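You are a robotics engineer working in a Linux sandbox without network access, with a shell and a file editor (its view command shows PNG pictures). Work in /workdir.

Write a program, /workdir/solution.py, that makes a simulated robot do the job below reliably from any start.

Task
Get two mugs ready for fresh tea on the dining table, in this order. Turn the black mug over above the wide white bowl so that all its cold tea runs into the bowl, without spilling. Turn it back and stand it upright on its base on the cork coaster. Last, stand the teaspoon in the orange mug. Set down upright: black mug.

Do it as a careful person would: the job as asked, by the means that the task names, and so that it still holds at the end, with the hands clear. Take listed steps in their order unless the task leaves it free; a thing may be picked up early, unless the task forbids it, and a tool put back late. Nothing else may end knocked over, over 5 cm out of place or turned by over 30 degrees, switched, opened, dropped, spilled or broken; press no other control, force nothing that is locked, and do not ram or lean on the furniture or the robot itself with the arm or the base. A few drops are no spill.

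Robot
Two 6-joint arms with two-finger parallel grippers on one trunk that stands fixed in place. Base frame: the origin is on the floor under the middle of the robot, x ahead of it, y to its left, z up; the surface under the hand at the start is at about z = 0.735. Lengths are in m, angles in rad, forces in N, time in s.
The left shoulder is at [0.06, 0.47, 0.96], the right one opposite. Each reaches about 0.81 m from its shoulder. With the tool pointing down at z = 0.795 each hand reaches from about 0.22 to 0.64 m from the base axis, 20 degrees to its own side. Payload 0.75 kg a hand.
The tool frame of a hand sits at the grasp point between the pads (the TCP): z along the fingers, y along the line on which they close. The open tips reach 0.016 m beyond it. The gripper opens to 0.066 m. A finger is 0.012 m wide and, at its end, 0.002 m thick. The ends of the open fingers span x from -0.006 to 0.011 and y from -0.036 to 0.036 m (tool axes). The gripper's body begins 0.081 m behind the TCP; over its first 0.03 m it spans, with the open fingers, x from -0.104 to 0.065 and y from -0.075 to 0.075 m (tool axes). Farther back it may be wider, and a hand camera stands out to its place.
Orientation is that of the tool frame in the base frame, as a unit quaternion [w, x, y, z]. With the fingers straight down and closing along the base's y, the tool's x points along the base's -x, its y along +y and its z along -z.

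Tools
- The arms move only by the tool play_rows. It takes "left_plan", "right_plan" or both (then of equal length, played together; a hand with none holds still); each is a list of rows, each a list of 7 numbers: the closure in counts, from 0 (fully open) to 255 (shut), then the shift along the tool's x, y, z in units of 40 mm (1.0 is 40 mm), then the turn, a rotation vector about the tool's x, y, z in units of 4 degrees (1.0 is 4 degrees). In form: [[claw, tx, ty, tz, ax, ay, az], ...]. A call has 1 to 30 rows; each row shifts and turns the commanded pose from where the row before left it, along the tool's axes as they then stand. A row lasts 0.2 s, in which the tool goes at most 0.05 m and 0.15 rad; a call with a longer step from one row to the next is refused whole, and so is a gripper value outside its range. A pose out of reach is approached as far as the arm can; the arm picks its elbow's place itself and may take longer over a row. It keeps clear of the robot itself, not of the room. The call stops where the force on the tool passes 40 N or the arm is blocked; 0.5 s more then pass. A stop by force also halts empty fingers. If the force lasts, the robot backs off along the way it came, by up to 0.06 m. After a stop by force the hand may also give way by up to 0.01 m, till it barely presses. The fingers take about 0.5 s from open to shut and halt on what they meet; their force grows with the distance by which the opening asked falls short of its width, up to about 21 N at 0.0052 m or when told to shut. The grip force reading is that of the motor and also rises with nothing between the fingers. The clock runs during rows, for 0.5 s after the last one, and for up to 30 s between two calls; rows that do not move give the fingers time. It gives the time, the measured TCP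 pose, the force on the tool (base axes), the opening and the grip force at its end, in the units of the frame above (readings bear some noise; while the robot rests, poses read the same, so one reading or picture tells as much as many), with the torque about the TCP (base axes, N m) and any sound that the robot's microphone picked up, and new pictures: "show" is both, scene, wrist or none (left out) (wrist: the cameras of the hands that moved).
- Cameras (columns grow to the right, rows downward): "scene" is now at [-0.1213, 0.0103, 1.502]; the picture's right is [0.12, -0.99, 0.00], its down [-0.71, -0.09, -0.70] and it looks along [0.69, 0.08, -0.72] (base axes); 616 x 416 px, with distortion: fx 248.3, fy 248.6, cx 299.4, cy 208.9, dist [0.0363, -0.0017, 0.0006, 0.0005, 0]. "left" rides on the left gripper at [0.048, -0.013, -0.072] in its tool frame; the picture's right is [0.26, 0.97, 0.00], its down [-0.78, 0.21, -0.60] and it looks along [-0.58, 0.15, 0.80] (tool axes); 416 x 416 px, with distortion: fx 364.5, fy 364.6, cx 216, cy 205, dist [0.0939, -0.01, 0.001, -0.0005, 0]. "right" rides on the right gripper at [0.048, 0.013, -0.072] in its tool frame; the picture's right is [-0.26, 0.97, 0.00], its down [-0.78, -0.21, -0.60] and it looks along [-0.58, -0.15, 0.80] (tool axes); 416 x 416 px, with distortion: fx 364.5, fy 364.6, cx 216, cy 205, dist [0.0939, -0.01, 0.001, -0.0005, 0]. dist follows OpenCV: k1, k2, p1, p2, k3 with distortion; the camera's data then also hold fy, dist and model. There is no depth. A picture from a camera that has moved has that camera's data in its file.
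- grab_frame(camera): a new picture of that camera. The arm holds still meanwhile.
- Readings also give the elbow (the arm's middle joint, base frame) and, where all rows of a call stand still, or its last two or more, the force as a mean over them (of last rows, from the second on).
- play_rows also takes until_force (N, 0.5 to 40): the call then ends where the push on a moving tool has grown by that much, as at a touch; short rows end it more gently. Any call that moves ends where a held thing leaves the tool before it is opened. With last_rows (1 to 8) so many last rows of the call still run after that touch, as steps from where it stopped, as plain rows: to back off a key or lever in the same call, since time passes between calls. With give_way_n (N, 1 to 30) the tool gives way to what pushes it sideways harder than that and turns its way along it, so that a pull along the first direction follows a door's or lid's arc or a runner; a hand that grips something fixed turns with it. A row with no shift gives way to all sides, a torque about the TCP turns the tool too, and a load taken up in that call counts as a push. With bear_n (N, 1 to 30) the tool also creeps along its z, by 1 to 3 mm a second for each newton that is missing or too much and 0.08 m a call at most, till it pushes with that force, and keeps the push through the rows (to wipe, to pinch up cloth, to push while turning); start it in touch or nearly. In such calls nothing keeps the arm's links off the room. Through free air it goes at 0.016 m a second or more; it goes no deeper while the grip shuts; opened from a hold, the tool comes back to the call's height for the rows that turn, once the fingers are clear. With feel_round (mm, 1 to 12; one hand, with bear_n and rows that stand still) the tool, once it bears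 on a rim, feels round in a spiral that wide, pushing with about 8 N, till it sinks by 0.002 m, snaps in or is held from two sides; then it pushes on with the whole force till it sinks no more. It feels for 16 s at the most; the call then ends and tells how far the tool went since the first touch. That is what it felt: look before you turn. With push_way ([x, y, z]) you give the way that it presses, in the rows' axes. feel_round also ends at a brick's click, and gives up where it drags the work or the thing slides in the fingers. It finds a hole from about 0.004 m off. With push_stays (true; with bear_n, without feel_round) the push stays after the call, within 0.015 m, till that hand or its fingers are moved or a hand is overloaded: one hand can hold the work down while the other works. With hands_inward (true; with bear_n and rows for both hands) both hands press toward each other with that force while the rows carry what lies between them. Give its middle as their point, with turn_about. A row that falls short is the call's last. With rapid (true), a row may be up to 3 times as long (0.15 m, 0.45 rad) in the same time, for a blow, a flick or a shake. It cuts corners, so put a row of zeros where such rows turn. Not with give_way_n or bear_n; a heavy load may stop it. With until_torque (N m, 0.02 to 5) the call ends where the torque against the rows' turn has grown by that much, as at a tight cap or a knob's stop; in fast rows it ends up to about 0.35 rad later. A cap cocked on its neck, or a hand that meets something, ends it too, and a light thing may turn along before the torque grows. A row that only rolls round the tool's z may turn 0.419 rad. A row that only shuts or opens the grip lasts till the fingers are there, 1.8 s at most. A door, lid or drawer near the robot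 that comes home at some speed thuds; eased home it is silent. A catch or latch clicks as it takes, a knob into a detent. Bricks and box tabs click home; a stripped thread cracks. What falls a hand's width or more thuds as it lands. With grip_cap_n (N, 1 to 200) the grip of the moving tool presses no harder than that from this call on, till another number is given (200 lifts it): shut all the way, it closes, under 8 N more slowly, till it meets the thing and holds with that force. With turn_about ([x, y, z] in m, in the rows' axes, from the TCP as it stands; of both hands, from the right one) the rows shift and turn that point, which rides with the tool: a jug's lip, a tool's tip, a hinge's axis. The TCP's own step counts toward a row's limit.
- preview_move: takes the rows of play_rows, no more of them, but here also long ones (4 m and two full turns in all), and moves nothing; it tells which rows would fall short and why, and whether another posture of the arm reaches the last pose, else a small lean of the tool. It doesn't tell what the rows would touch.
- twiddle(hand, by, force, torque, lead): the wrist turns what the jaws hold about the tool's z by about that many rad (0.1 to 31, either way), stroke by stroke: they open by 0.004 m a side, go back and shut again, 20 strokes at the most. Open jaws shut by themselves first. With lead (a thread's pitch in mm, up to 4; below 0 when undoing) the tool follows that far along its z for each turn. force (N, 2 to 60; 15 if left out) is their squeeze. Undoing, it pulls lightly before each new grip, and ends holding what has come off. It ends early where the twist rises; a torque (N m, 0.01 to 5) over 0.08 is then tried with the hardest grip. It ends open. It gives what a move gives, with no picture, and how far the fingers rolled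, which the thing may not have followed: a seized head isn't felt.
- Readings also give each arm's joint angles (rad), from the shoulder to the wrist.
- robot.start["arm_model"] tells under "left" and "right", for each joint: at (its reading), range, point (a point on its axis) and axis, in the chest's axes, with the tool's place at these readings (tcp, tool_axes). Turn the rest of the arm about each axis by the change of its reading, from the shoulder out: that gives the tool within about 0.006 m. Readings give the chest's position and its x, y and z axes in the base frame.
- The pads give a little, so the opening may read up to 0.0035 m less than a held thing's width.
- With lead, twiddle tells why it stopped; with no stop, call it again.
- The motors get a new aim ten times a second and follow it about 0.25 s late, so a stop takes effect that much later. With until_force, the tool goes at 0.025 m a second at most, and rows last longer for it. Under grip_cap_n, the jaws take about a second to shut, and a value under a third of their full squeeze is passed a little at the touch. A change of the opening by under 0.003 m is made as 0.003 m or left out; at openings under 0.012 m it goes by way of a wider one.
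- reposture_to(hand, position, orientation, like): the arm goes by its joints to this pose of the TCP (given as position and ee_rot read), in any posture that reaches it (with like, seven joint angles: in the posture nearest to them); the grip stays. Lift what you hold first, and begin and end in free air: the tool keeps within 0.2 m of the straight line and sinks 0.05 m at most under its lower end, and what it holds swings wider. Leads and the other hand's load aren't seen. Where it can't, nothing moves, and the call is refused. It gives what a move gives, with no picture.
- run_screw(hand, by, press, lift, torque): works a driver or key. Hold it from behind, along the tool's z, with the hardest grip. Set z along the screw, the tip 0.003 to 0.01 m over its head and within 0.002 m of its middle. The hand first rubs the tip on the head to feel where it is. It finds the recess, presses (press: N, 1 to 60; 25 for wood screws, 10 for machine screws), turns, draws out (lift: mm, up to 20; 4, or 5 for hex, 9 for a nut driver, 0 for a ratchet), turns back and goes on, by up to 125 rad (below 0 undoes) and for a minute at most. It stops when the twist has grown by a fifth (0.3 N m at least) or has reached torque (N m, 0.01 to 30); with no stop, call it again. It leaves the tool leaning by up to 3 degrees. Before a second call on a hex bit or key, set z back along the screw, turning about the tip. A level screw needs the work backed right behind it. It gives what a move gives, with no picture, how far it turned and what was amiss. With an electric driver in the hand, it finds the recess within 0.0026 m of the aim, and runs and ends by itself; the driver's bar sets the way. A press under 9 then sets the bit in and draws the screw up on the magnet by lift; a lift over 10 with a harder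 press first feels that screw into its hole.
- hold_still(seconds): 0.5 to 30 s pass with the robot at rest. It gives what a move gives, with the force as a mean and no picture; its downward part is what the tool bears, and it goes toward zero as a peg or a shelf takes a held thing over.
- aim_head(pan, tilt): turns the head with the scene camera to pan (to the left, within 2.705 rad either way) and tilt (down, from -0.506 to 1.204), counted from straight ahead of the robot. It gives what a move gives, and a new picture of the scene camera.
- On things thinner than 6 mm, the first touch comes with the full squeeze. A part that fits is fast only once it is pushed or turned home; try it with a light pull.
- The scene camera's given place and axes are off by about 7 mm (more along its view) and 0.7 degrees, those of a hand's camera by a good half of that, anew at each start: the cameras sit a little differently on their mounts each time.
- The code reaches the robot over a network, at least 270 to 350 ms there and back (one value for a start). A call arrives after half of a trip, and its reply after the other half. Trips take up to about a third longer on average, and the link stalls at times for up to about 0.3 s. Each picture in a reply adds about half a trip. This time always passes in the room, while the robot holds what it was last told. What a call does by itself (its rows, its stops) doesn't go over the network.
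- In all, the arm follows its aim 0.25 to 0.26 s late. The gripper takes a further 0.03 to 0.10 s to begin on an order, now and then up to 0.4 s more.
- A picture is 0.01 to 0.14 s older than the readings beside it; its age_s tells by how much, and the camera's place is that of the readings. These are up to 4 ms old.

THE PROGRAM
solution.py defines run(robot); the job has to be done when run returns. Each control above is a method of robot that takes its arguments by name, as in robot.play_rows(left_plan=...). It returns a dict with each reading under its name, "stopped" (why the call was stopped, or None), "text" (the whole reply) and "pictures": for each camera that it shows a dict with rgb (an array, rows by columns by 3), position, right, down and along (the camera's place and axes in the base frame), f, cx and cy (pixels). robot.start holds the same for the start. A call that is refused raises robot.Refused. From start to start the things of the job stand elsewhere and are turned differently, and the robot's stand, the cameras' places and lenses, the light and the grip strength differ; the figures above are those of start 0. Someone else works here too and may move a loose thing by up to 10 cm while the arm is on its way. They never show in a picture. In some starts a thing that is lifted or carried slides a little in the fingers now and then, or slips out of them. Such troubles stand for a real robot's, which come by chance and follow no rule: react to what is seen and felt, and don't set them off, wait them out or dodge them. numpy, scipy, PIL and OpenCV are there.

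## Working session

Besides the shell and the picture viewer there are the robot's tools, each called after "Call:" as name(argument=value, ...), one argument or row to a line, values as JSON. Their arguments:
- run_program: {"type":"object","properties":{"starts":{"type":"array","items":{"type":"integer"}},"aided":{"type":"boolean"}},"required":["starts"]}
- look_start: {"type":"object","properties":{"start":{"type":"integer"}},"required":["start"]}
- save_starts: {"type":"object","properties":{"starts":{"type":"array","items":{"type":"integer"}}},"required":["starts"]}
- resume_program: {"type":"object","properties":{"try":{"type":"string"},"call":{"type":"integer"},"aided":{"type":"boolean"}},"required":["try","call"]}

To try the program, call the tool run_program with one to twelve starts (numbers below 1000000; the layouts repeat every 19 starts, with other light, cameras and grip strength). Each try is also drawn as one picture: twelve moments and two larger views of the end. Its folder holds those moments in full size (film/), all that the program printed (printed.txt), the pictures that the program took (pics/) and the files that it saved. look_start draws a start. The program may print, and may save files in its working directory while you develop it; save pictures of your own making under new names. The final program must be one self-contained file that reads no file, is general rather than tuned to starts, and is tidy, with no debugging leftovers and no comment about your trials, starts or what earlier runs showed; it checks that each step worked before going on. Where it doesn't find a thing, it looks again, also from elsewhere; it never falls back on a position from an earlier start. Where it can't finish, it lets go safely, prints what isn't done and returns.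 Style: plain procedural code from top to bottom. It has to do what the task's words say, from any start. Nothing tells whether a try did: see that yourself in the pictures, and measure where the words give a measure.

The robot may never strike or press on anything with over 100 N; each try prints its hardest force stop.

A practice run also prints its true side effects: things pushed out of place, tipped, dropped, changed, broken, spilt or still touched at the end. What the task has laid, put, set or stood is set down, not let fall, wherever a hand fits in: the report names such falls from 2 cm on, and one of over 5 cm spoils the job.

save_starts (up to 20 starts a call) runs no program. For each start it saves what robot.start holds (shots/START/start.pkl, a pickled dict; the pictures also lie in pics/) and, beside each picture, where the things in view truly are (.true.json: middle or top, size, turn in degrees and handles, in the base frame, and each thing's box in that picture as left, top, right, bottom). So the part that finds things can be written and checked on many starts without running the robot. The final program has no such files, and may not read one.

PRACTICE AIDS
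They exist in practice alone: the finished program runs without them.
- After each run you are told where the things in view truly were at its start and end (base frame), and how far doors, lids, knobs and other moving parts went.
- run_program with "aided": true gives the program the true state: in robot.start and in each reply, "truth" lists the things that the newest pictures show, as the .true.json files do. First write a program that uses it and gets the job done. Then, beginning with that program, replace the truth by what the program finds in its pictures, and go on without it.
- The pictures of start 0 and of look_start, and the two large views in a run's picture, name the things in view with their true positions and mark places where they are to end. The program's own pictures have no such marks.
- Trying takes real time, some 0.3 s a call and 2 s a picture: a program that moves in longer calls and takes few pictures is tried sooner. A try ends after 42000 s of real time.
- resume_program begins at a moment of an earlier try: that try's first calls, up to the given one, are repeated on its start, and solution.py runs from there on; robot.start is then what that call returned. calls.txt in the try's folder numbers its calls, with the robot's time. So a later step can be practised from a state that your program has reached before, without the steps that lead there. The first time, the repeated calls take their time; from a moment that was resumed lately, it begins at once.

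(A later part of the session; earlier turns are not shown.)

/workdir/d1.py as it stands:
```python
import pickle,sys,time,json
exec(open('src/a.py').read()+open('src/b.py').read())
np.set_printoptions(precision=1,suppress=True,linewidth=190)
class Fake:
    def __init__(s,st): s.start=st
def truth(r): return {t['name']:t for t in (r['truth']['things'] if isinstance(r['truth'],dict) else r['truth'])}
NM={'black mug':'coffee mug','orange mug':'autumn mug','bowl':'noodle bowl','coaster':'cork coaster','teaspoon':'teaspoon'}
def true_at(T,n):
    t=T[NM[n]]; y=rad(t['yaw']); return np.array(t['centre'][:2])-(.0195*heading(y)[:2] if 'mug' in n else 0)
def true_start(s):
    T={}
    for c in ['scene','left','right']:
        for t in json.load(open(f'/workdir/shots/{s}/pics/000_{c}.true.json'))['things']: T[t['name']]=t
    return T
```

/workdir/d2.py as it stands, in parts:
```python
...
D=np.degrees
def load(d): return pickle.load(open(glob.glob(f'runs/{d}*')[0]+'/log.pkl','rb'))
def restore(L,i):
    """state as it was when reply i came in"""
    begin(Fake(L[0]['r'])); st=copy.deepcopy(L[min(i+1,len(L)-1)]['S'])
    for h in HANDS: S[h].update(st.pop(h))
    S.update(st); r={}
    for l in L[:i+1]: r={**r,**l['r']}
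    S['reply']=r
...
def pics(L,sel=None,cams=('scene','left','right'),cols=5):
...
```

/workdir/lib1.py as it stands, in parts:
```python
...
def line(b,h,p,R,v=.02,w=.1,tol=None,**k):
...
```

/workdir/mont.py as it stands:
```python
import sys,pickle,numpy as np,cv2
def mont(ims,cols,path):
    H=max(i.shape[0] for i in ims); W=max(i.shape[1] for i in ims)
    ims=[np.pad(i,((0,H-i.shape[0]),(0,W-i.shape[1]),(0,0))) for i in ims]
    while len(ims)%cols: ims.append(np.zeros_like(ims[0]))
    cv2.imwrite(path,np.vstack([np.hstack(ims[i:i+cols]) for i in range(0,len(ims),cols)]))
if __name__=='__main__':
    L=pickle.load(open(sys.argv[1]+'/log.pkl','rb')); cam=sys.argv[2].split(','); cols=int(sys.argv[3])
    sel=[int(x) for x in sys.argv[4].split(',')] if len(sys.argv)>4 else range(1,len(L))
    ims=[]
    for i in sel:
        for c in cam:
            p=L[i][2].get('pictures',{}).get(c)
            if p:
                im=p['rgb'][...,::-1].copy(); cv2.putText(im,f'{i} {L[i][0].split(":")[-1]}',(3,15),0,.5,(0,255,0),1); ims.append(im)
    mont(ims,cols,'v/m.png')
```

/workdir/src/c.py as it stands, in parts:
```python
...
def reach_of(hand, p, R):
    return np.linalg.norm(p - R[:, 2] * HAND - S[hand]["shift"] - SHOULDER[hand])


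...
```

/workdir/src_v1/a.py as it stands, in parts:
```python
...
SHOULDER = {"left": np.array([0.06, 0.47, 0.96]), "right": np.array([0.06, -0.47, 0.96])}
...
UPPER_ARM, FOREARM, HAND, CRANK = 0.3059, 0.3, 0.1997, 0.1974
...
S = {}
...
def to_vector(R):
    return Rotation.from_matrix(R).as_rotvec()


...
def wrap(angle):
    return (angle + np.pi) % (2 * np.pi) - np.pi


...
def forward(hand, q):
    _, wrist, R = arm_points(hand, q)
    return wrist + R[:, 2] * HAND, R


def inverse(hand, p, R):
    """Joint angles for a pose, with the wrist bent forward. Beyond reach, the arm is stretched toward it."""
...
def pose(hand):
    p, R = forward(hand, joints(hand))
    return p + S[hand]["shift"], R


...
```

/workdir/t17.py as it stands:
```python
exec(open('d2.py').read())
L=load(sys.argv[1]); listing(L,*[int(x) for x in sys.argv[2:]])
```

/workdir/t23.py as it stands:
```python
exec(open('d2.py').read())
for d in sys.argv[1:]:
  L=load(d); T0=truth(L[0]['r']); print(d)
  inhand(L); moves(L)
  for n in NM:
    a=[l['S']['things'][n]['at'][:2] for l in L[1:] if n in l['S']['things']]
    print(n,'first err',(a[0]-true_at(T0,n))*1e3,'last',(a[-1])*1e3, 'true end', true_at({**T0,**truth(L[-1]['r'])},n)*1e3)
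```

```bash
cd /workdir; cat > t24.py <<'E'
exec(open('d2.py').read())
for d in sys.argv[1:]:
  L=load(d); print(d)
  for i,l in enumerate(L):
    if not l['where'].startswith('pour>follow') and not (l['where'].startswith('pour>carry>go') ): continue
    restore(L,i); r=S['reply']; h='left'
    q=np.delete(np.array(r['left_joint angles']),2); qa=inverse(h,*S[h]['aim'])
    t=truth(L[i]['r']).get('coffee mug',{})
    print(' ',i,len(l['kw']['left_plan']),'q',D(q),'aim-q',D(wrap(qa-q)),'reach',round(reach_of(h,*pose(h)),3),'F',np.array(r['left_ft_force']).round(),t.get('tilt'),t.get('foot_top_z'),(r['stopped'] or '')[:18])
E
python t24.py 012_start{2,4,5,6,7,12,13}
```

```text
012_start2
  25 1 q [ 42.8  44.2  47.6  10.5  63.8 154.4] aim-q [ 0.3  0.4 -1.2 -0.5  0.3  0.5] reach 0.576 F [-22.  21.  -9.] 1 [0.86, 0.955] 
  27 8 q [ 41.6  48.8  47.   27.4  42.2 111.3] aim-q [-0.1 -0.2  0.6  0.4 -0.7 -0.1] reach 0.577 F [ 4. -4.  3.] 29 [0.824, 0.963] 
  29 16 q [40.9 52.4 49.3 57.  27.2 59. ] aim-q [-0.1 -0.3  0.3  0.4 -0.7 -0.2] reach 0.573 F [-0.  1.  2.] 54 [0.806, 0.971] 
  31 13 q [ 42.1  55.8  55.2 108.5  24.9 -27.6] aim-q [-0.  -2.7  0.2  0.6  0.6 -1.1] reach 0.562 F [ 19. -18. -12.] 81 [0.808, 0.958] 
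  33 21 q [  43.1   56.5   69.9  147.3   48.5 -100.6] aim-q [ 0.2 -0.   0.5  0.6  0.8 -1.2] reach 0.529 F [0. 1. 3.] 111 [0.837, 0.974] 
  34 8 q [  45.5   59.5   70.1  159.8   71.5 -138.7] aim-q [-0.2 -0.8 -0.6  0.   0.6 -0.6] reach 0.528 F [-10.  11.   1.] 141 [0.924, 1.051] 
  35 6 q [  46.7   61.9   63.6  165.6   83.1 -161.5] aim-q [ 0.1  0.3  0.1  0.   0.8 -0.7] reach 0.544 F [ 4. -3.  1.] 161 [0.992, 1.121] 
  37 14 q [ 43.2  55.8  70.8 145.9  47.2 -99.2] aim-q [-0.1 -3.  -0.7 -0.3 -0.1 -0.1] reach 0.526 F [ -2.   1. -12.] 109 [0.832, 0.968] 
  38 19 q [40.8 53.3 46.6 52.3 29.7 63.8] aim-q [-0.  -5.  -0.3  0.3 -0.1 -0.2] reach 0.578 F [ 12. -10. -18.] 53 [0.806, 0.97] 
  39 15 q [40.8 53.2 46.7 51.1 30.3 66.7] aim-q [-0.  -4.9 -0.4  1.5 -0.7 -3.1] reach 0.577 F [-2.  2. -1.] 51 [0.804, 0.967] stopped in row 2 (
012_start4
  20 1 q [  48.6   44.6   47.2  -10.4   66.6 -152.9] aim-q [-0.2 -0.5  0.7 -0.3 -0.7 -0.1] reach 0.577 F [-19.  20.  -7.] 2 [0.863, 0.958] 
  22 8 q [  50.1   47.9   49.5  -28.    44.1 -109.8] aim-q [ 0.1 -0.3  0.6 -0.8 -1.1  0.5] reach 0.573 F [-1.  2.  2.] 27 [0.834, 0.98] 
  24 16 q [ 50.8  52.   47.5 -54.8  30.8 -60.6] aim-q [ 0.1 -0.5  0.4 -1.7 -0.9  1.6] reach 0.576 F [-12.  15.   1.] 49 [0.847, 1.008] 
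  26 14 q [ 50.6  51.8  56.7 -73.1  26.8 -29.5] aim-q [  0.3  -0.3  -8.8  16.6   3.1 -29.5] reach 0.559 F [-10.  14.  -2.] 55 [0.807, 0.959] stopped in row 5 (
012_start5
  19 1 q [ 31.9  44.4  48.6  11.3  65.4 153.6] aim-q [-0.1  0.6 -1.9 -0.6  0.7  0.8] reach 0.574 F [-26.  16.  -8.] 7 [0.848, 0.957] 
  21 8 q [ 30.3  49.2  46.5  27.7  45.3 111.7] aim-q [-0.1 -0.3 -0.2  0.5 -0.8 -0.4] reach 0.578 F [-13.   5.  -1.] 33 [0.822, 0.966] 
  23 15 q [29.7 52.1 49.3 52.7 31.1 66.8] aim-q [-0.1 -0.4  0.3  1.1 -0.8 -0.8] reach 0.573 F [-9.  4.  2.] 51 [0.808, 0.968] 
  25 13 q [30.1 52.3 57.6 81.5 25.8 20.2] aim-q [ -0.5  -0.6  -8.  -27.7   4.6  45.8] reach 0.557 F [-16.  10.  -0.] 61 [0.779, 0.946] stopped in row 7 (
012_start6
  19 1 q [ 46.7  44.1  47.8  15.8  68.3 149.2] aim-q [-0.   0.5 -1.4 -0.5  0.5  0.6] reach 0.575 F [-20.  21.  -8.] 1 [0.858, 0.952] 
  21 8 q [ 44.7  48.6  47.3  33.9  47.3 106.2] aim-q [-0.1 -0.   0.2  0.3 -0.9 -0.5] reach 0.576 F [-8.  8. -0.] 29 [0.833, 0.963] 
  23 15 q [44.1 52.2 48.  57.5 35.  63. ] aim-q [-0.1 -0.7  0.8  1.2 -1.1 -1.4] reach 0.575 F [-15.  13.   0.] 51 [0.84, 0.964] 
  25 13 q [44.1 52.1 53.3 68.  31.9 46.2] aim-q [-0.1 -0.6 -4.5 -9.3  2.  15.5] reach 0.566 F [-17.  14.  -2.] 54 [0.817, 0.946] stopped in row 4 (
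012_start7
  18 1 q [ 38.5  44.5  47.9  11.7  65.7 151.6] aim-q [-0.1  0.1 -0.4 -0.1 -0.   0.2] reach 0.575 F [-22.  18.  -6.] 4 [0.856, 0.957] 
  20 13 q [37.5 46.7 46.6 20.2 55.3 97.1] aim-q [ 0.2 -0.4  0.5 -0.2 -1.1 -0.1] reach 0.578 F [-13.  10.  -2.] 28 [0.837, 0.964] 
  22 13 q [38.1 47.  57.8 35.  37.2 63.3] aim-q [ -0.4  -0.7 -10.7 -14.9  17.   33.7] reach 0.557 F [-17.  14.  -4.] 43 [0.801, 0.924] stopped in row 11 
012_start12
  21 1 q [ 37.   44.4  48.   15.9  65.6 146.7] aim-q [ 0.3 -0.6  0.5 -0.  -0.6  0.5] reach 0.575 F [-23.  19.  -8.] 5 [0.854, 0.958] 
  23 8 q [ 35.3  48.2  48.4  33.2  44.1 104.1] aim-q [-0.1 -0.6  0.9  1.2 -1.1 -0.8] reach 0.574 F [-14.   9.  -0.] 31 [0.837, 0.972] 
  25 15 q [34.6 53.  49.9 65.2 29.5 49.2] aim-q [-0.2 -0.8  1.1  1.2 -0.6 -1. ] reach 0.572 F [-16.  10.   1.] 55 [0.832, 0.952] 
  27 13 q [34.6 53.1 59.2 92.  27.1  4.9] aim-q [ -0.2  -0.9  -8.2 -25.6   1.8  43.3] reach 0.554 F [-15.  10.   0.] 65 [0.786, 0.923] stopped in row 7 (
012_start13
  21 1 q [ 43.   44.3  48.2  16.7  68.5 138.7] aim-q [ 0.1  0.2 -0.7  0.4  0.1  0.2] reach 0.575 F [-23.  22.  -8.] 3 [0.858, 0.956] 
  23 8 q [41.  48.4 47.3 37.1 50.4 94.1] aim-q [-0.1  0.   0.4  0.6 -0.7 -0.1] reach 0.576 F [-1.  0.  2.] 31 [0.84, 0.973] 
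  25 13 q [40.1 50.7 54.3 63.3 39.6 49.8] aim-q [-0.2 -3.2  0.4  1.  -0.3 -1. ] reach 0.564 F [ 26. -22.  -9.] 50 [0.824, 0.945] 
  27 16 q [39.9 50.4 57.  67.8 38.7 41.3] aim-q [ 0.  -2.9 -2.3 -3.4  0.6  7.5] reach 0.559 F [-16.  14.  -2.] 52 [0.818, 0.939] stopped in row 3 (
```

```bash
cd /workdir; cat > t25.py <<'E'
exec(open('d2.py').read())
np.set_printoptions(precision=2,suppress=True,linewidth=190)
def jac(h,q):
    p,R=forward(h,q); J=[]
    for k in range(6):
        p2,R2=forward(h,q+1e-5*np.eye(6)[k]); J.append(np.r_[p2-p,to_vector(R2@R.T)]/1e-5)
    return np.array(J).T
if __name__=='__main__':
  for d in sorted(glob.glob('runs/012_*'))+sorted(glob.glob('runs/009_*')):
    L=load(d[5:]+'/'*0) if 0 else pickle.load(open(d+'/log.pkl','rb')); out={}
    for i,l in enumerate(L):
        if l['name']!='play_rows' or 'lower_to' in l['where'] or 'set_claw' in l['where']: continue
        h='left' if 'left_plan' in l['kw'] else 'right'; r=l['r']
        q=np.delete(np.array(r[h+'_joint angles']),2); J=jac(h,q); w=np.r_[r[h+'_ft_force'],r[h+'_wrist_torque']]
        tau=J.T@w
        k=(h,len(l['S'][h]['load'])>0 and h=='left')
        if k[1]:
            p,R=forward(h,q); c=R@(l['S']['hold']['base']+l['S']['hold']['up']*.04); g=np.array([0,0,-3.5]); tau=tau-J.T@np.r_[g,np.cross(c,g)]
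        out.setdefault(k,[]).append(tau)
    print(d[5:],' '.join(f"{k[0][0]}{int(k[1])} {np.array(v).min(0)[1:]}{np.array(v).max(0)[1:]}" for k,v in out.items() if k[0]=='left'))
E
python t25.py | sed 's/  */ /g'
```

```text
012_start10 l0 [-2.67 -3.62 -0.7 -2.25 -0.07][3.62 4.67 0.77 3.24 0.13] l1 [-1.94 -1.73 -0.83 -0.3 0.02][ 5.81 3.37 0.4 -0. 0.05]
012_start11 l0 [-2.87 -3.46 -0.13 -4.4 -0.11][5. 5.06 0.27 3.59 0.04] l1 [-6.02 -3.39 -1.04 -3.07 -0.11][5.29 7.24 0.66 6.04 0.09]
012_start12 l0 [-2.72 -3.54 -0.77 -2.53 -0.08][0.68 4.52 0.45 3.02 0.07] l1 [-3.19 -4.53 -0.62 -2.7 -0.17][4.2 7.01 0.25 5.52 0.05]
012_start13 l0 [-2.69 -4.02 -0.41 -2.29 -0.05][2.46 5.64 0.26 3.72 0.1 ] l1 [-3.47 -3.28 -0.54 -4.29 -0.08][3.97 7.46 0.44 6.04 0.1 ]
012_start2 l0 [-3.92 -5.92 -0.31 -4.37 -0.07][4.47 6.79 0.15 5.41 0.09] l1 [-4.15 -3.38 -0.88 -2.18 -0.16][10.33 7.5 0.38 5.71 0.05]
012_start3 l0 [-3.05 -4.2 -0.16 -2.56 -0.11][5.47 5.56 0.58 3.46 0.05] l1 [-7.16 -6.73 -1.19 -5.1 -0.18][5.85 7.52 1.04 5.73 0.09]
012_start4 l0 [-3.09 -3.35 -0.12 -2.28 0.01][1.26 5.02 0.16 3.32 0.08] l1 [-3.32 -1.59 -0.31 -0.4 -0.06][5.23 6.56 0.28 5.2 0.09]
012_start5 l0 [-3.24 -3.81 -0.34 -2.32 -0.1 ][0.99 5.04 0.32 3.46 0.07] l1 [-3.64 -4.52 -0.23 -2.59 -0.14][4.87 7.37 0.21 5.53 0.07]
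012_start6 l0 [-2.88 -3.41 -0.68 -2.31 -0.08][0.92 4.92 0.61 4. 0.07] l1 [-2.54 -5.15 -0.59 -4.15 -0.05][4.24 6.94 0.33 5.53 0.13]
012_start7 l0 [-2.85 -3.43 -0.06 -2.5 -0.13][ 0.3 -0.65 0.38 0.24 0.04] l1 [-0.32 1.62 -0.36 -0.24 -0.04][3.75 6.67 0.05 5.18 0.07]
012_start8 l0 [-2.85 -4.27 -0.32 -2.98 -0.06][4.6 5.8 0.35 3.72 0.08] l1 [-7.04 -3.6 -0.55 -3.32 -0.09][5.86 8.08 0.73 6.08 0.17]
012_start9 l0 [-3.36 -3.86 -0.2 -2.95 -0.05][4.64 5.23 0.61 3.76 0.13] l1 [-6.28 -2.67 -0.85 -2.88 -0.09][5.91 6.81 1.02 5.72 0.08]
009_start0 l0 [-2.94 -3.68 -0.57 -2.72 -0.03][4.34 5.48 0.7 4.82 0.04] l1 [-6.01 -4.2 -0.93 -2.83 -0.11][5.98 5.96 0.59 5.37 0.05]
009_start1 l0 [-3.35 -3.79 -0.47 -2.64 -0.11][4.93 3.32 0.34 2.53 0.03] l1 [-6.26 -5. -1.17 -4.03 -0.09][6.28 7.41 0.91 5.91 0.08]
009_start2 l0 [-3.79 -6.32 -0.19 -4.32 -0.06][2.69 6.54 0.19 5.31 0.09] l1 [-6.69 -3.12 -0.81 -2.21 -0.14][6.9 7.61 0.59 5.87 0.06]
009_start3 l0 [-3.16 -3.93 -0.26 -2.41 -0.11][5.68 4.25 0.46 1.06 0.03] l1 [-7.15 -7.02 -1.2 -4.72 -0.18][5.97 8.12 1.04 6.35 0.08]
```

```bash
cd /workdir; cat > t26.py <<'E'
exec(open('d2.py').read())
np.set_printoptions(precision=2,suppress=True,linewidth=190)
import matplotlib; matplotlib.use('Agg'); import matplotlib.pyplot as plt
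def jac(h,q,w=0):
    f=lambda q:(forward(h,q)[0]-w*forward(h,q)[1][:,2]*HAND)
    p,R=forward(h,q); J=[]
    for k in range(6):
        q2=q+1e-5*np.eye(6)[k]; J.append(np.r_[f(q2)-f(q),to_vector(forward(h,q2)[1]@R.T)]/1e-5)
    return np.array(J).T
rows=[]
for d in sorted(glob.glob('runs/012_*'))+sorted(glob.glob('runs/009_*')):
    L=pickle.load(open(d+'/log.pkl','rb'))
    for i,l in enumerate(L):
        if l['name']!='play_rows' or 'lower_to' in l['where'] or 'set_claw' in l['where'] or 'left_plan' not in l['kw']: continue
        h='left'; r=l['r']; q=np.delete(np.array(r[h+'_joint angles']),2)
        rows.append((q,np.array(r[h+'_ft_force']),np.array(r[h+'_wrist_torque']),len(l['S'][h]['load'])>0,wrap(inverse(h,*L[min(i+1,len(L)-1)]['S'][h]['aim'])-q),bool(r['stopped'])))
pickle.dump(rows,open('v/rows.pkl','wb'))
fig,ax=plt.subplots(2,3,figsize=(16,9))
for a,w in zip(ax,(1,0)):
  tau=np.array([jac('left',q,w)[:3].T@F for q,F,*_ in rows]); ld=np.array([r[3] for r in rows]); e=np.array([r[4] for r in rows]); ok=~np.array([r[5] for r in rows])
  for k in range(3): a[k].scatter(D(e[ok,k]),tau[ok,k],c=np.where(ld[ok],'r','b'),s=8); a[k].set_title(f'w{w} q{k+1}'); a[k].grid()
plt.savefig('v/m.png',dpi=70)
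E
python t26.py
```

```text
Traceback (most recent call last):
  File "/workdir/t26.py", line 3, in <module>
    import matplotlib; matplotlib.use('Agg'); import matplotlib.pyplot as plt
    ^^^^^^^^^^^^^^^^^
ModuleNotFoundError: No module named 'matplotlib'
```

View /workdir/v/m.png

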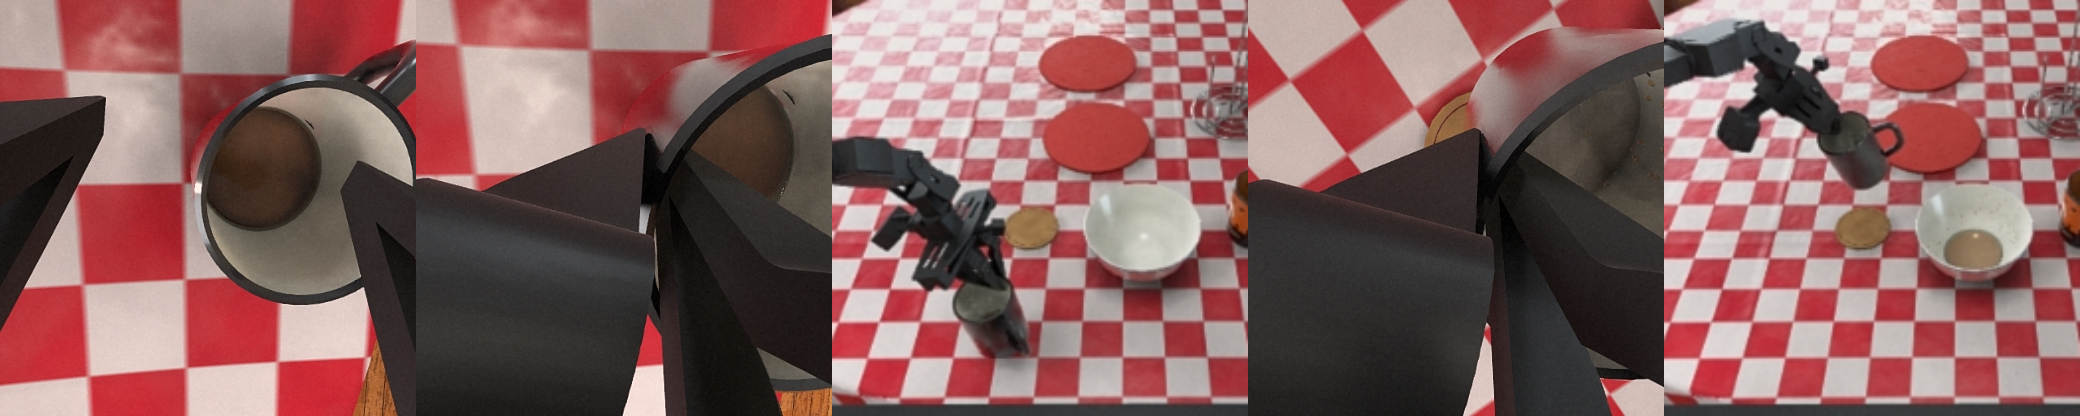

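```bash
cd /workdir; cat > plot.py <<'E'
import numpy as np,cv2
def scat(x,y,c=None,title='',W=420,H=360):
    im=np.full((H,W,3),255,np.uint8); x=np.array(x);y=np.array(y)
    x0,x1=np.percentile(x,[0.3,99.7]); y0,y1=y.min(),y.max()
    fx=lambda v:int(40+(v-x0)/(x1-x0+1e-9)*(W-50)); fy=lambda v:int(H-25-(v-y0)/(y1-y0+1e-9)*(H-50))
    def ticks(a,b):
        s=10**np.floor(np.log10((b-a)/2+1e-9)); s=s*(1 if (b-a)/s<9 else 2); return np.arange(np.ceil(a/s)*s,b,s)
    for t in ticks(x0,x1): cv2.line(im,(fx(t),20),(fx(t),H-25),(220,220,220)); cv2.putText(im,f'{t:.3g}',(fx(t)-10,H-8),0,.35,(0,0,0))
    for t in ticks(y0,y1): cv2.line(im,(40,fy(t)),(W,fy(t)),(220,220,220)); cv2.putText(im,f'{t:.3g}',(2,fy(t)+3),0,.35,(0,0,0))
    for i in range(len(x)): cv2.circle(im,(fx(x[i]),fy(y[i])),2,(0,0,255) if c is not None and c[i] else (255,0,0),-1)
    cv2.putText(im,title,(50,14),0,.5,(0,0,0)); return im
E
python - <<'E'
s=open('/workdir/t26.py').read()
s=s.replace("import matplotlib; matplotlib.use('Agg'); import matplotlib.pyplot as plt","from plot import scat")
s=s[:s.index('fig,ax')]+'''ims=[]
for w in (1,0):
  tau=np.array([jac('left',q,w)[:3,:3].T@F for q,F,*_ in rows]); ld=np.array([r[3] for r in rows]); e=np.array([r[4] for r in rows]); ok=~np.array([r[5] for r in rows])
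  for k in range(3): ims.append(scat(D(e[ok,k]),tau[ok,k],ld[ok],f'w{w} q{k+1}'))
mont(ims,3,'v/m.png')
'''
open('/workdir/t26.py','w').write(s)
E
python t26.py
```

```text
(no output)
```

View /workdir/v/m.png

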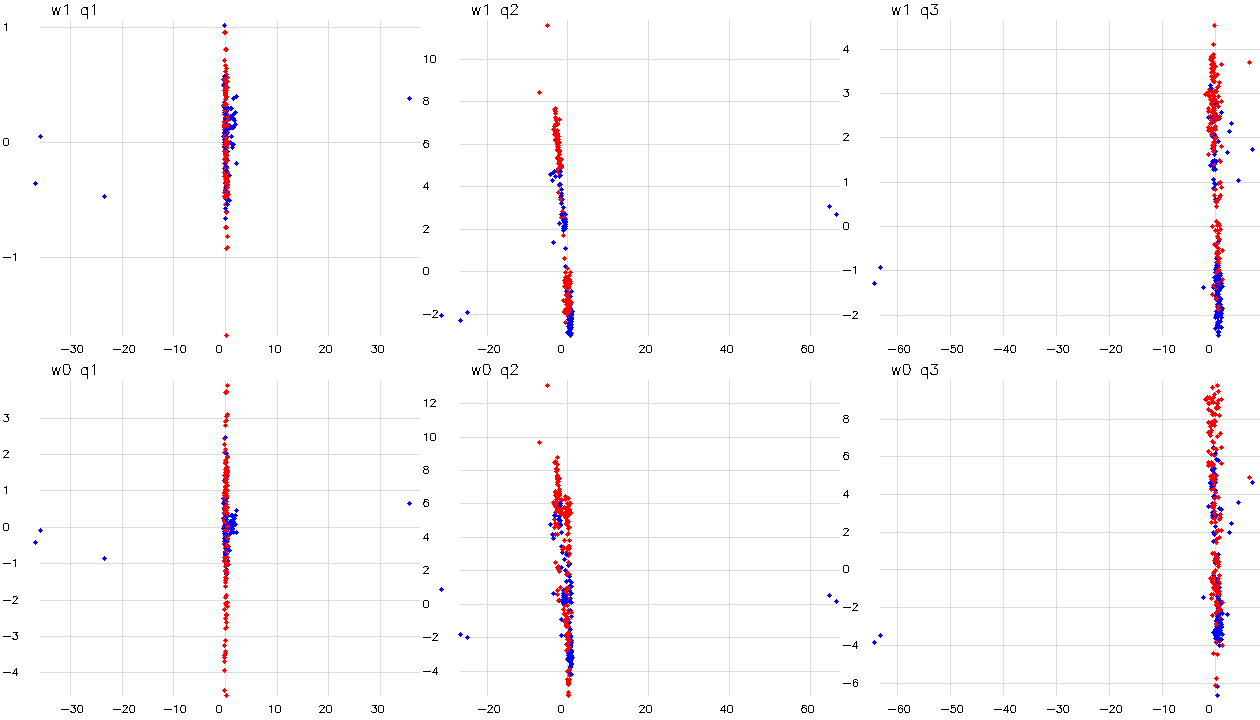

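```bash
cd /workdir; cat > t27.py <<'E'
exec(open('t26.py').read().split('rows=[]')[0])
rows=[r for r in pickle.load(open('v/rows.pkl','rb')) if not r[5]]
tau=np.array([jac('left',q,1)[:3,:3].T@F for q,F,*_ in rows]); ld=np.array([r[3] for r in rows]); e=np.array([r[4] for r in rows]); Q=np.array([r[0] for r in rows])
lev=np.array([np.linalg.norm((forward('left',q)[0]-SHOULDER['left'])[:2]) for q in Q])
ok=abs(D(e[:,1]))<8
ims=[scat(lev,tau[:,1],ld,'t2 vs level'),scat(lev,tau[:,2],ld,'t3 vs level'),scat(D(e[ok,1]),tau[ok,1],ld[ok],'t2 vs e2'),scat(D(Q[:,2]),[np.linalg.norm(r[1]) for r in rows],ld,'F vs q3')]
mont(ims,4,'v/m.png')
L=load('012_start2')
for i in (31,33,36,37,38,39):
    T=truth(L[i]['r']); print(i,T['noodle bowl'],T['coffee mug']['centre'],T['coffee mug']['handles'])
E
python t27.py
```

```text
31 {'name': 'noodle bowl', 'centre': [0.543, -0.065, 0.773], 'size': [0.18, 0.171, 0.076], 'yaw': -109.0, 'tilt': 0, 'foot_top_z': [0.735, 0.811]} [0.59, -0.094, 0.883] [[0.607, -0.059, 0.849]]
33 {'name': 'noodle bowl', 'centre': [0.543, -0.065, 0.773], 'size': [0.18, 0.171, 0.076], 'yaw': -109.0, 'tilt': 0, 'foot_top_z': [0.735, 0.811]} [0.583, -0.079, 0.905] [[0.618, -0.046, 0.887]]
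36 {'name': 'noodle bowl', 'centre': [0.543, -0.065, 0.773], 'size': [0.18, 0.171, 0.076], 'yaw': -109.0, 'tilt': 0, 'foot_top_z': [0.735, 0.811]} [0.534, -0.026, 1.055] [[0.559, 0.02, 1.058]]
37 {'name': 'noodle bowl', 'centre': [0.543, -0.065, 0.773], 'size': [0.18, 0.171, 0.076], 'yaw': -109.0, 'tilt': 0, 'foot_top_z': [0.735, 0.811]} [0.578, -0.08, 0.9] [[0.614, -0.047, 0.882]]
38 {'name': 'noodle bowl', 'centre': [0.543, -0.065, 0.773], 'size': [0.18, 0.171, 0.076], 'yaw': -109.0, 'tilt': 0, 'foot_top_z': [0.735, 0.811]} [0.556, -0.072, 0.888] [[0.543, -0.036, 0.853]]
39 {'name': 'noodle bowl', 'centre': [0.543, -0.065, 0.773], 'size': [0.18, 0.171, 0.076], 'yaw': -109.0, 'tilt': 0, 'foot_top_z': [0.735, 0.811]} [0.553, -0.07, 0.885] [[0.539, -0.035, 0.851]]
```

View /workdir/v/m.png

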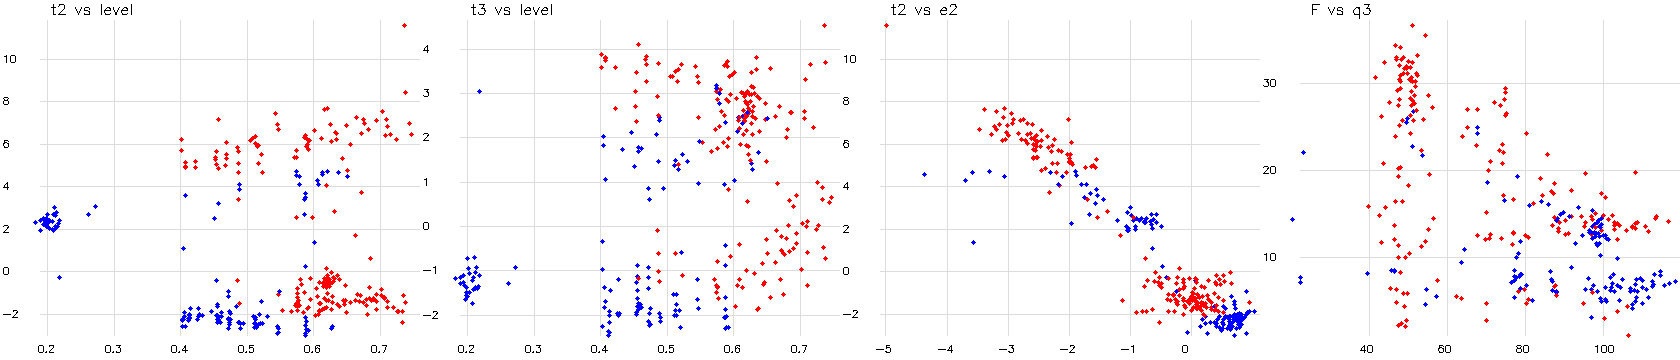

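View /workdir/runs/012_start2/film.png

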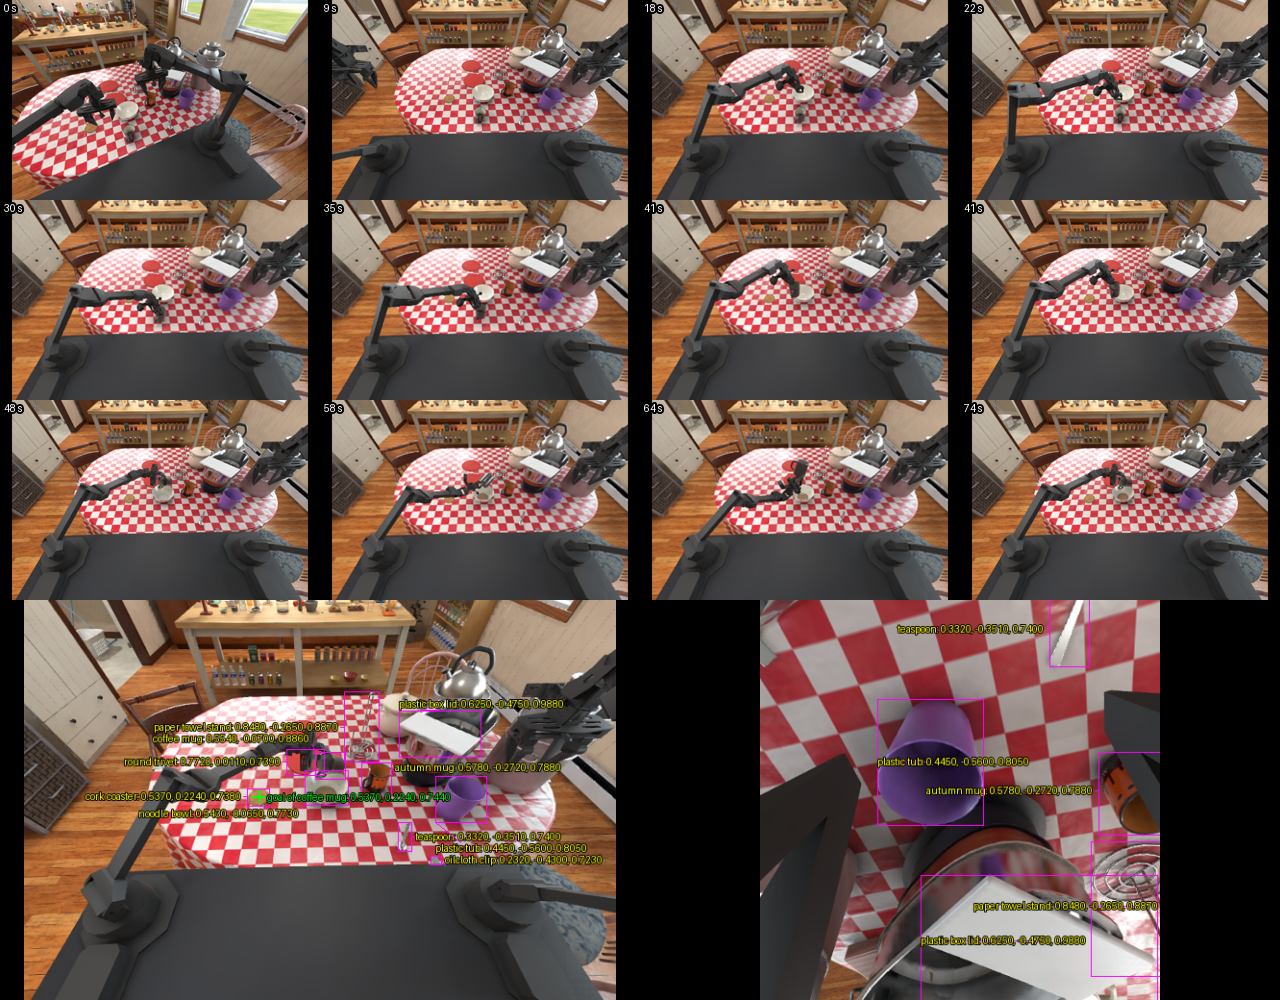

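```bash
cd /workdir; python t17.py 012_start8 60 92 | cut -c1-170; python t17.py 012_start10 5 | cut -c1-170; python t23.py 012_start10 012_start8 | grep -v "centre" | cut -c1-200
```

```text
60 117.6 play 4 stand_mug_on_coaster>park>swing l [ 266.5  475.4 1153.2] w 0.0657 F [ 9.2 -0.2  8.3] sag [ 1.9 -0.   0.2 -1.4 -0.5  1.4] 
61 117.6 grab scene stand_mug_on_coaster>scene_view l [ 266.5  475.4 1153.2] w 0.0657 F [ 9.2 -0.2  8.3] sag [ 1.9 -0.   0.2 -1.4 -0.5  1.4] 
62 124.5 play 18 pick_up_spoon>swing r [ 285.1 -271.7 1031.4] w 0.0659 F [-0.2  0.2  7.3] sag [ 0.  -0.1 -0.3  0.1  0.4 -0. ] 
63 124.5 grab right pick_up_spoon>wrist_view l [ 265.4  475.7 1152.3] w 0.0657 F [ 6.8 -0.4  3.3] sag [ 1.9 -0.   0.2 -1.4 -0.5  1.4] 
64 127.2 play 6 pick_up_spoon>go_straight r [ 287.5 -275.   892.1] w 0.0659 F [0.5 2.2 7.3] sag [ 0.2 -0.2 -0.1  0.1  0.3 -0.2] 
65 127.2 grab right pick_up_spoon>wrist_view l [ 264.6  475.3 1152.2] w 0.0657 F [ 6.2 -0.2  3.6] sag [ 1.9 -0.   0.2 -1.4 -0.5  1.4] 
66 127.2 grab scene pick_up_spoon>scene_view l [ 264.6  475.3 1152.2] w 0.0657 F [ 6.2 -0.2  3.6] sag [ 1.9 -0.   0.2 -1.4 -0.5  1.4] 
67 130.9 play 5 pick_up_spoon>go_straight r [ 284.7 -272.5  792.8] w 0.0659 F [1.9 2.1 6.7] sag [-0.1 -0.1  0.1 -0.3 -0.1  0.2] 
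68 130.9 grab right pick_up_spoon>wrist_view l [ 264.6  475.3 1152.2] w 0.0657 F [ 4.3 -0.4  3.1] sag [ 1.9 -0.   0.2 -1.4 -0.5  1.4] 
69 130.9 grab scene pick_up_spoon>scene_view l [ 264.6  475.3 1152.2] w 0.0657 F [ 4.3 -0.4  3.1] sag [ 1.9 -0.   0.2 -1.4 -0.5  1.4] 
70 134.4 play 4 pick_up_spoon>go_straight r [ 284.3 -271.6  758.9] w 0.038 F [ 0.5 -0.7  6.3] sag [-0.2 -0.2  0.  -0.5 -0.2  0.9] 
71 135.5 play 1 pick_up_spoon>lower_to_touch r [ 286.7 -271.1  756.2] w 0.038 F [-0.1 -1.   7.1] sag [-0.2 -0.2  0.  -0.5 -0.2  0.9] 
72 136.6 play 1 pick_up_spoon>lower_to_touch r [ 285.5 -270.8  754. ] w 0.038 F [-2.3 -3.7  7.1] sag [-0.2 -0.2  0.  -0.5 -0.2  0.9] 
73 137.6 play 1 pick_up_spoon>lower_to_touch r [ 285.7 -269.3  751.1] w 0.038 F [-4.  -4.5  5.7] sag [-0.2 -0.2  0.  -0.5 -0.2  0.9] 
74 138.7 play 1 pick_up_spoon>lower_to_touch r [ 285.8 -269.2  750.7] w 0.0389 F [-12.6  -9.9  16.1] sag [-0.2 -0.2  0.  -0.5 -0.2  0.9] 
75 139.8 play 3 pick_up_spoon>set_claw>play r [ 284.3 -269.6  750.7] w 0.0141 F [ 0.  -1.9  0.1] sag [0. 0. 0. 0. 0. 0.] stopped in row 1 (right hand): the force on the t
76 143.3 play 13 park>rise>go_straight r [ 282.3 -269.7  999. ] w 0.0141 F [ 2.2  0.5 -9.2] sag [ 0.2  0.  -0.2 -0.7 -0.1  0.9] 
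77 147.8 play 18 park>swing r [ 271.  -470.2 1151.1] w 0.0659 F [ 1.7  1.2 -8.6] sag [ 0.2 -0.2  0.2 -0.7 -0.3  0.7] 
78 148.9 play 1 park>swing l [ 275.   472.1 1145.8] w 0.0657 F [ -8.1   0.6 -13.1] sag [ 1.9 -1.4  0.4 -0.8 -0.5  1. ] 
79 148.9 grab scene pick_up_spoon>search>scene_view l [ 275.   472.1 1145.8] w 0.0657 F [ -8.1   0.6 -13.1] sag [ 1.9 -1.4  0.4 -0.8 -0.5  1. ] 
80 156.1 play 21 pick_up_spoon>swing r [ 301.1 -277.1 1029.6] w 0.0659 F [ 0.  -1.2  4.6] sag [ 0.1 -0.4 -0.   0.2  0.   0.4] 
81 156.1 grab right pick_up_spoon>wrist_view l [ 275.9  471.7 1146.3] w 0.0657 F [-4.8  0.4 -7.1] sag [ 1.9 -1.4  0.4 -0.8 -0.5  1. ] 
82 158.8 play 6 pick_up_spoon>go_straight r [ 295.9 -273.5  891.1] w 0.0659 F [0.1 2.2 6.7] sag [-0.5 -0.5 -0.1 -0.1 -0.2 -0.3] 
83 158.8 grab right pick_up_spoon>wrist_view l [ 276.1  471.5 1146.9] w 0.0657 F [-3.5  0.5 -4.9] sag [ 1.9 -1.4  0.4 -0.8 -0.5  1. ] 
84 158.8 grab scene pick_up_spoon>scene_view l [ 276.1  471.5 1146.9] w 0.0657 F [-3.5  0.5 -4.9] sag [ 1.9 -1.4  0.4 -0.8 -0.5  1. ] 
85 162.2 play 4 pick_up_spoon>go_straight r [ 302.6 -277.2  792.4] w 0.0659 F [1.2 2.2 6.6] sag [-0.3 -0.3 -0.3  0.6  0.  -0.4] 
86 162.2 grab right pick_up_spoon>wrist_view l [ 276.4  471.5 1147.5] w 0.0657 F [-4.4  0.4 -3.2] sag [ 1.9 -1.4  0.4 -0.8 -0.5  1. ] 
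87 162.2 grab scene pick_up_spoon>scene_view l [ 276.4  471.5 1147.5] w 0.0657 F [-4.4  0.4 -3.2] sag [ 1.9 -1.4  0.4 -0.8 -0.5  1. ] 
88 165.7 play 4 pick_up_spoon>go_straight r [ 302.3 -276.7  758.6] w 0.038 F [2.5 1.8 6.6] sag [-0.  -0.4 -0.4  0.5  0.6 -0.3] 
89 166.8 play 1 pick_up_spoon>lower_to_touch r [ 299.5 -277.1  755.2] w 0.038 F [-3.4 -4.9  6.3] sag [-0.  -0.4 -0.4  0.5  0.6 -0.3] 
90 167.9 play 1 pick_up_spoon>lower_to_touch r [ 302.1 -274.8  753.3] w 0.038 F [-6.7 -7.2  5.2] sag [-0.  -0.4 -0.4  0.5  0.6 -0.3] 
91 168.9 play 1 pick_up_spoon>lower_to_touch r [ 301.3 -274.5  751.1] w 0.038 F [2.7 1.5 7.6] sag [-0.  -0.4 -0.4  0.5  0.6 -0.3] 
5 16.9 play 15 pick_up_mug>swing l [390.6 112.  959.1] w 0.066 F [-12.3   8.9  -1.5] sag [ 0.1 -0.4 -0.2 -1.1  0.5  0.6] 
6 16.9 grab left pick_up_mug>wrist_view l [392.  109.1 959. ] w 0.066 F [-12.3   8.9  -1.5] sag [ 0.1 -0.4 -0.2 -1.1  0.5  0.6] 
7 16.9 grab scene pick_up_mug>scene_view l [392.  109.1 959. ] w 0.066 F [-12.3   8.9  -1.5] sag [ 0.1 -0.4 -0.2 -1.1  0.5  0.6] 
8 19.6 play 4 pick_up_mug>go_straight l [392.9 122.5 864.5] w 0.066 F [ 2.6 -2.4  5.6] sag [ 0.1 -0.2 -0.3 -0.9  0.2  0.9] 
9 19.6 grab left pick_up_mug>wrist_view l [393.8 123.2 865.1] w 0.066 F [ 2.6 -2.4  5.6] sag [ 0.1 -0.2 -0.3 -0.9  0.2  0.9] 
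10 19.6 grab scene pick_up_mug>scene_view l [393.8 123.2 865.1] w 0.066 F [ 2.6 -2.4  5.6] sag [ 0.1 -0.2 -0.3 -0.9  0.2  0.9] 
11 21.7 play 1 pick_up_mug>go_straight l [394.6 123.9 853.7] w 0.032 F [0.9 0.7 4.9] sag [ 0.4 -0.3 -0.1 -0.7 -0.4  0.9] 
12 23.7 play 6 pick_up_mug>go_straight l [392.9 118.9 814.3] w 0.032 F [ 3.2 -0.7  5.7] sag [ 0.1 -0.4  0.1 -1.1 -0.5  0.9] 
13 24.7 play 1 pick_up_mug>go_straight l [392.2 121.7 810.5] w 0.032 F [ 6.2 -5.   1.6] sag [-0.1 -0.6 -0.1 -0.9  0.   0.9] 
14 25.7 play 1 pick_up_mug>go_straight l [391.6 125.  810.3] w 0.032 F [-0.8 -1.  -6. ] sag [ 0.1 -0.8 -0.4 -0.8 -0.2  1.1] 
15 26.7 play 1 pick_up_mug>go_straight l [395.4 119.9 816.2] w 0.032 F [ 0.6  1.3 -7.6] sag [ 0.1 -0.7  0.  -1.  -0.4  1. ] 
16 28.5 play 3 pick_up_mug>set_claw>play l [397.2 119.2 818.4] w 0.0058 F [ 2.1  0.  -0.8] sag [ 0.1 -0.7  0.  -1.  -0.4  1. ] 
17 30.3 play 5 pick_up_mug>go_straight l [397.9 122.2 855.1] w 0.0109 F [ -0.9  -1.7 -16.8] sag [ 0.3 -1.  -0.  -0.2 -0.4  0.8] 
18 30.3 grab scene pour>search>scene_view l [397.9 122.2 855.1] w 0.0109 F [ -0.9  -1.7 -16.8] sag [ 0.3 -1.  -0.  -0.2 -0.4  0.8] 
19 32.6 play 4 pour>carry>rise>go_straight l [400.1 120.3 868.2] w 0.0 F [ 1.8 -1.6  1.2] sag [ 0.3 -1.  -0.  -0.2 -0.4  0.8] stopped in row 1 (left hand): the held thing
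012_start10
black mug first err [ 17.1 -23.7] last [360. 135.] true end [310.5 115.7]
orange mug first err [ 17.  -24.5] last [ 569. -237.] true end [ 552.  -212.5]
bowl first err [ 19. -22.] last [556. -42.] true end [537. -20.]
coaster first err [ 17. -23.] last [547. 181.] true end [530. 204.]
teaspoon first err [ 17. -20.] last [ 315. -317.] true end [ 298. -297.]
012_start8
   moved oilcloth clip between 66 67 [  51. -313.    0.] yaw 90.0 90.0 pick_up_spoon>go_straight>follow>play
   moved teaspoon between 75 76 [ -2.   0. 246.] yaw -164.0 -163.0 park>rise>go_straight>follow>play
   moved oilcloth clip between 75 76 [-51. 313.   0.] yaw 90.0 90.0 park>rise>go_straight>follow>play
   moved teaspoon between 76 77 [  -5.    2. -247.] yaw -163.0 170.0 park>swing>follow>play
   moved oilcloth clip between 84 85 [  51. -313.    0.] yaw 90.0 90.0 pick_up_spoon>go_straight>follow>play
   moved teaspoon between 93 94 [-4.  0. 52.] yaw 171.0 171.0 pick_up_spoon>go_straight>follow>play
   moved teaspoon between 94 95 [  1.   2. 227.] yaw 171.0 171.0 stand_spoon_in_mug>rise>go_straight>follow>play
   moved oilcloth clip between 94 95 [-51. 313.   0.] yaw 90.0 90.0 stand_spoon_in_mug>rise>go_straight>follow>play
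   moved teaspoon between 98 99 [216.  88.  12.] yaw 171.0 -55.0 stand_spoon_in_mug>swing>follow>play
   moved teaspoon between 99 100 [ 44.  54. -27.] yaw -55.0 77.0 stand_spoon_in_mug>swing>follow>play
   moved teaspoon between 100 101 [ 73. -18. -64.] yaw 77.0 77.0 stand_spoon_in_mug>go_straight>follow>play
   moved teaspoon between 104 105 [  0.  -3. -74.] yaw 77.0 77.0 stand_spoon_in_mug>go_straight>follow>play
   moved teaspoon between 106 107 [  1.   0. -47.] yaw 77.0 76.0 stand_spoon_in_mug>go_straight>follow>play
   moved teaspoon between 107 108 [  8.  -4. -17.] yaw 76.0 62.0 stand_spoon_in_mug>release>set_claw>play
black mug first err [ 0.4 -1.3] last [552. 173.] true end [562.5 170.2]
orange mug first err [-1.5 -3.3] last [ 619. -193.] true end [ 620.5 -189.7]
bowl first err [ 2. -1.] last [504. -23.] true end [509. -17.]
coaster first err [-3. -3.] last [552. 173.] true end [556. 176.]
teaspoon first err [-4. -2.] last [ 292. -327.] true end [ 635. -201.]
```

```bash
cd /workdir; python - <<'E'
exec(open('d2.py').read())
L=load('012_start10')
for i in range(10,20):
    t=truth(L[i]['r']).get('coffee mug'); r=L[i]['r']; print(i,t and (t['centre'],t['yaw'],t['tilt'],t['foot_top_z']),r.get('left_grip_width'),r.get('left_grasp_force'))
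restore(L,16); print(S['left']['shift']*1e3,D(S['left']['offset']),S['left']['mount']*1e3, S['origin'])
pics(L,[6,9,10,18],cols=4)
for d in sorted(glob.glob('runs/012_*')):
    L=pickle.load(open(d+'/log.pkl','rb')); T0=truth(L[0]['r']); i=[i for i,l in enumerate(L) if 'pick_up_mug>set_claw' in l['where']][0]
    st=L[i]['S']; off=st['things']['bowl']['at'][:2]-true_at(T0,'bowl')
    print(d[5:],'off',off*1e3,'shift',st['left']['shift']*1e3,'q',D(st['left']['offset']),'w',[L[j]['r']['left_grip_width'] for j in (i,i+1,i+3)],'gf',L[i]['r']['left_grasp_force'],'tilt',[truth(L[j]['r'])['coffee mug']['tilt'] for j in (i,i+1,i+3)])
E
```

```text
10 ([0.327, 0.149, 0.781], -150.0, 0, [0.735, 0.827]) None None
11 ([0.327, 0.149, 0.781], -150.0, 0, [0.735, 0.827]) 0.032 0.1
12 ([0.327, 0.149, 0.781], -150.0, 0, [0.735, 0.827]) 0.032 0.1
13 ([0.327, 0.149, 0.781], -150.0, 0, [0.735, 0.827]) 0.032 0.0
14 ([0.327, 0.149, 0.781], -150.0, 0, [0.735, 0.827]) 0.032 0.0
15 ([0.327, 0.149, 0.781], -150.0, 0, [0.735, 0.827]) 0.032 0.0
16 ([0.329, 0.144, 0.782], -146.0, 1, [0.734, 0.83]) 0.0058 33.2
17 ([0.345, 0.136, 0.794], -142.0, 25, [0.727, 0.861]) 0.0109 2.4
18 ([0.342, 0.141, 0.785], 164.0, 34, [0.709, 0.86]) None None
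19 ([0.291, 0.116, 0.781], 179.0, 0, [0.735, 0.827]) 0.0 25.6
[ 21.5 -24.9   1.1] [ 0.9  0.1  0.  -2.7  0.5  1.6] [ 44.7 -10.  -75. ] [-0.1 -0. ]
012_start10 off [ 19. -22.] shift [ 21.5 -24.9   1.1] q [ 0.9  0.1  0.  -2.7  0.5  1.6] w [0.0058, 0.0109, 0.0] gf 33.2 tilt [1, 25, 0]
012_start11 off [ 19. -10.] shift [  9.2 -10.1   0. ] q [-0.3 -0.1 -0.1  0.8 -2.6  2.7] w [0.0073, 0.0073, 0.0073] gf 33.2 tilt [1, 0, 0]Traceback (most recent call last):
  File "<stdin>", line 10, in <module>
KeyError: 'left_grip_width'
```

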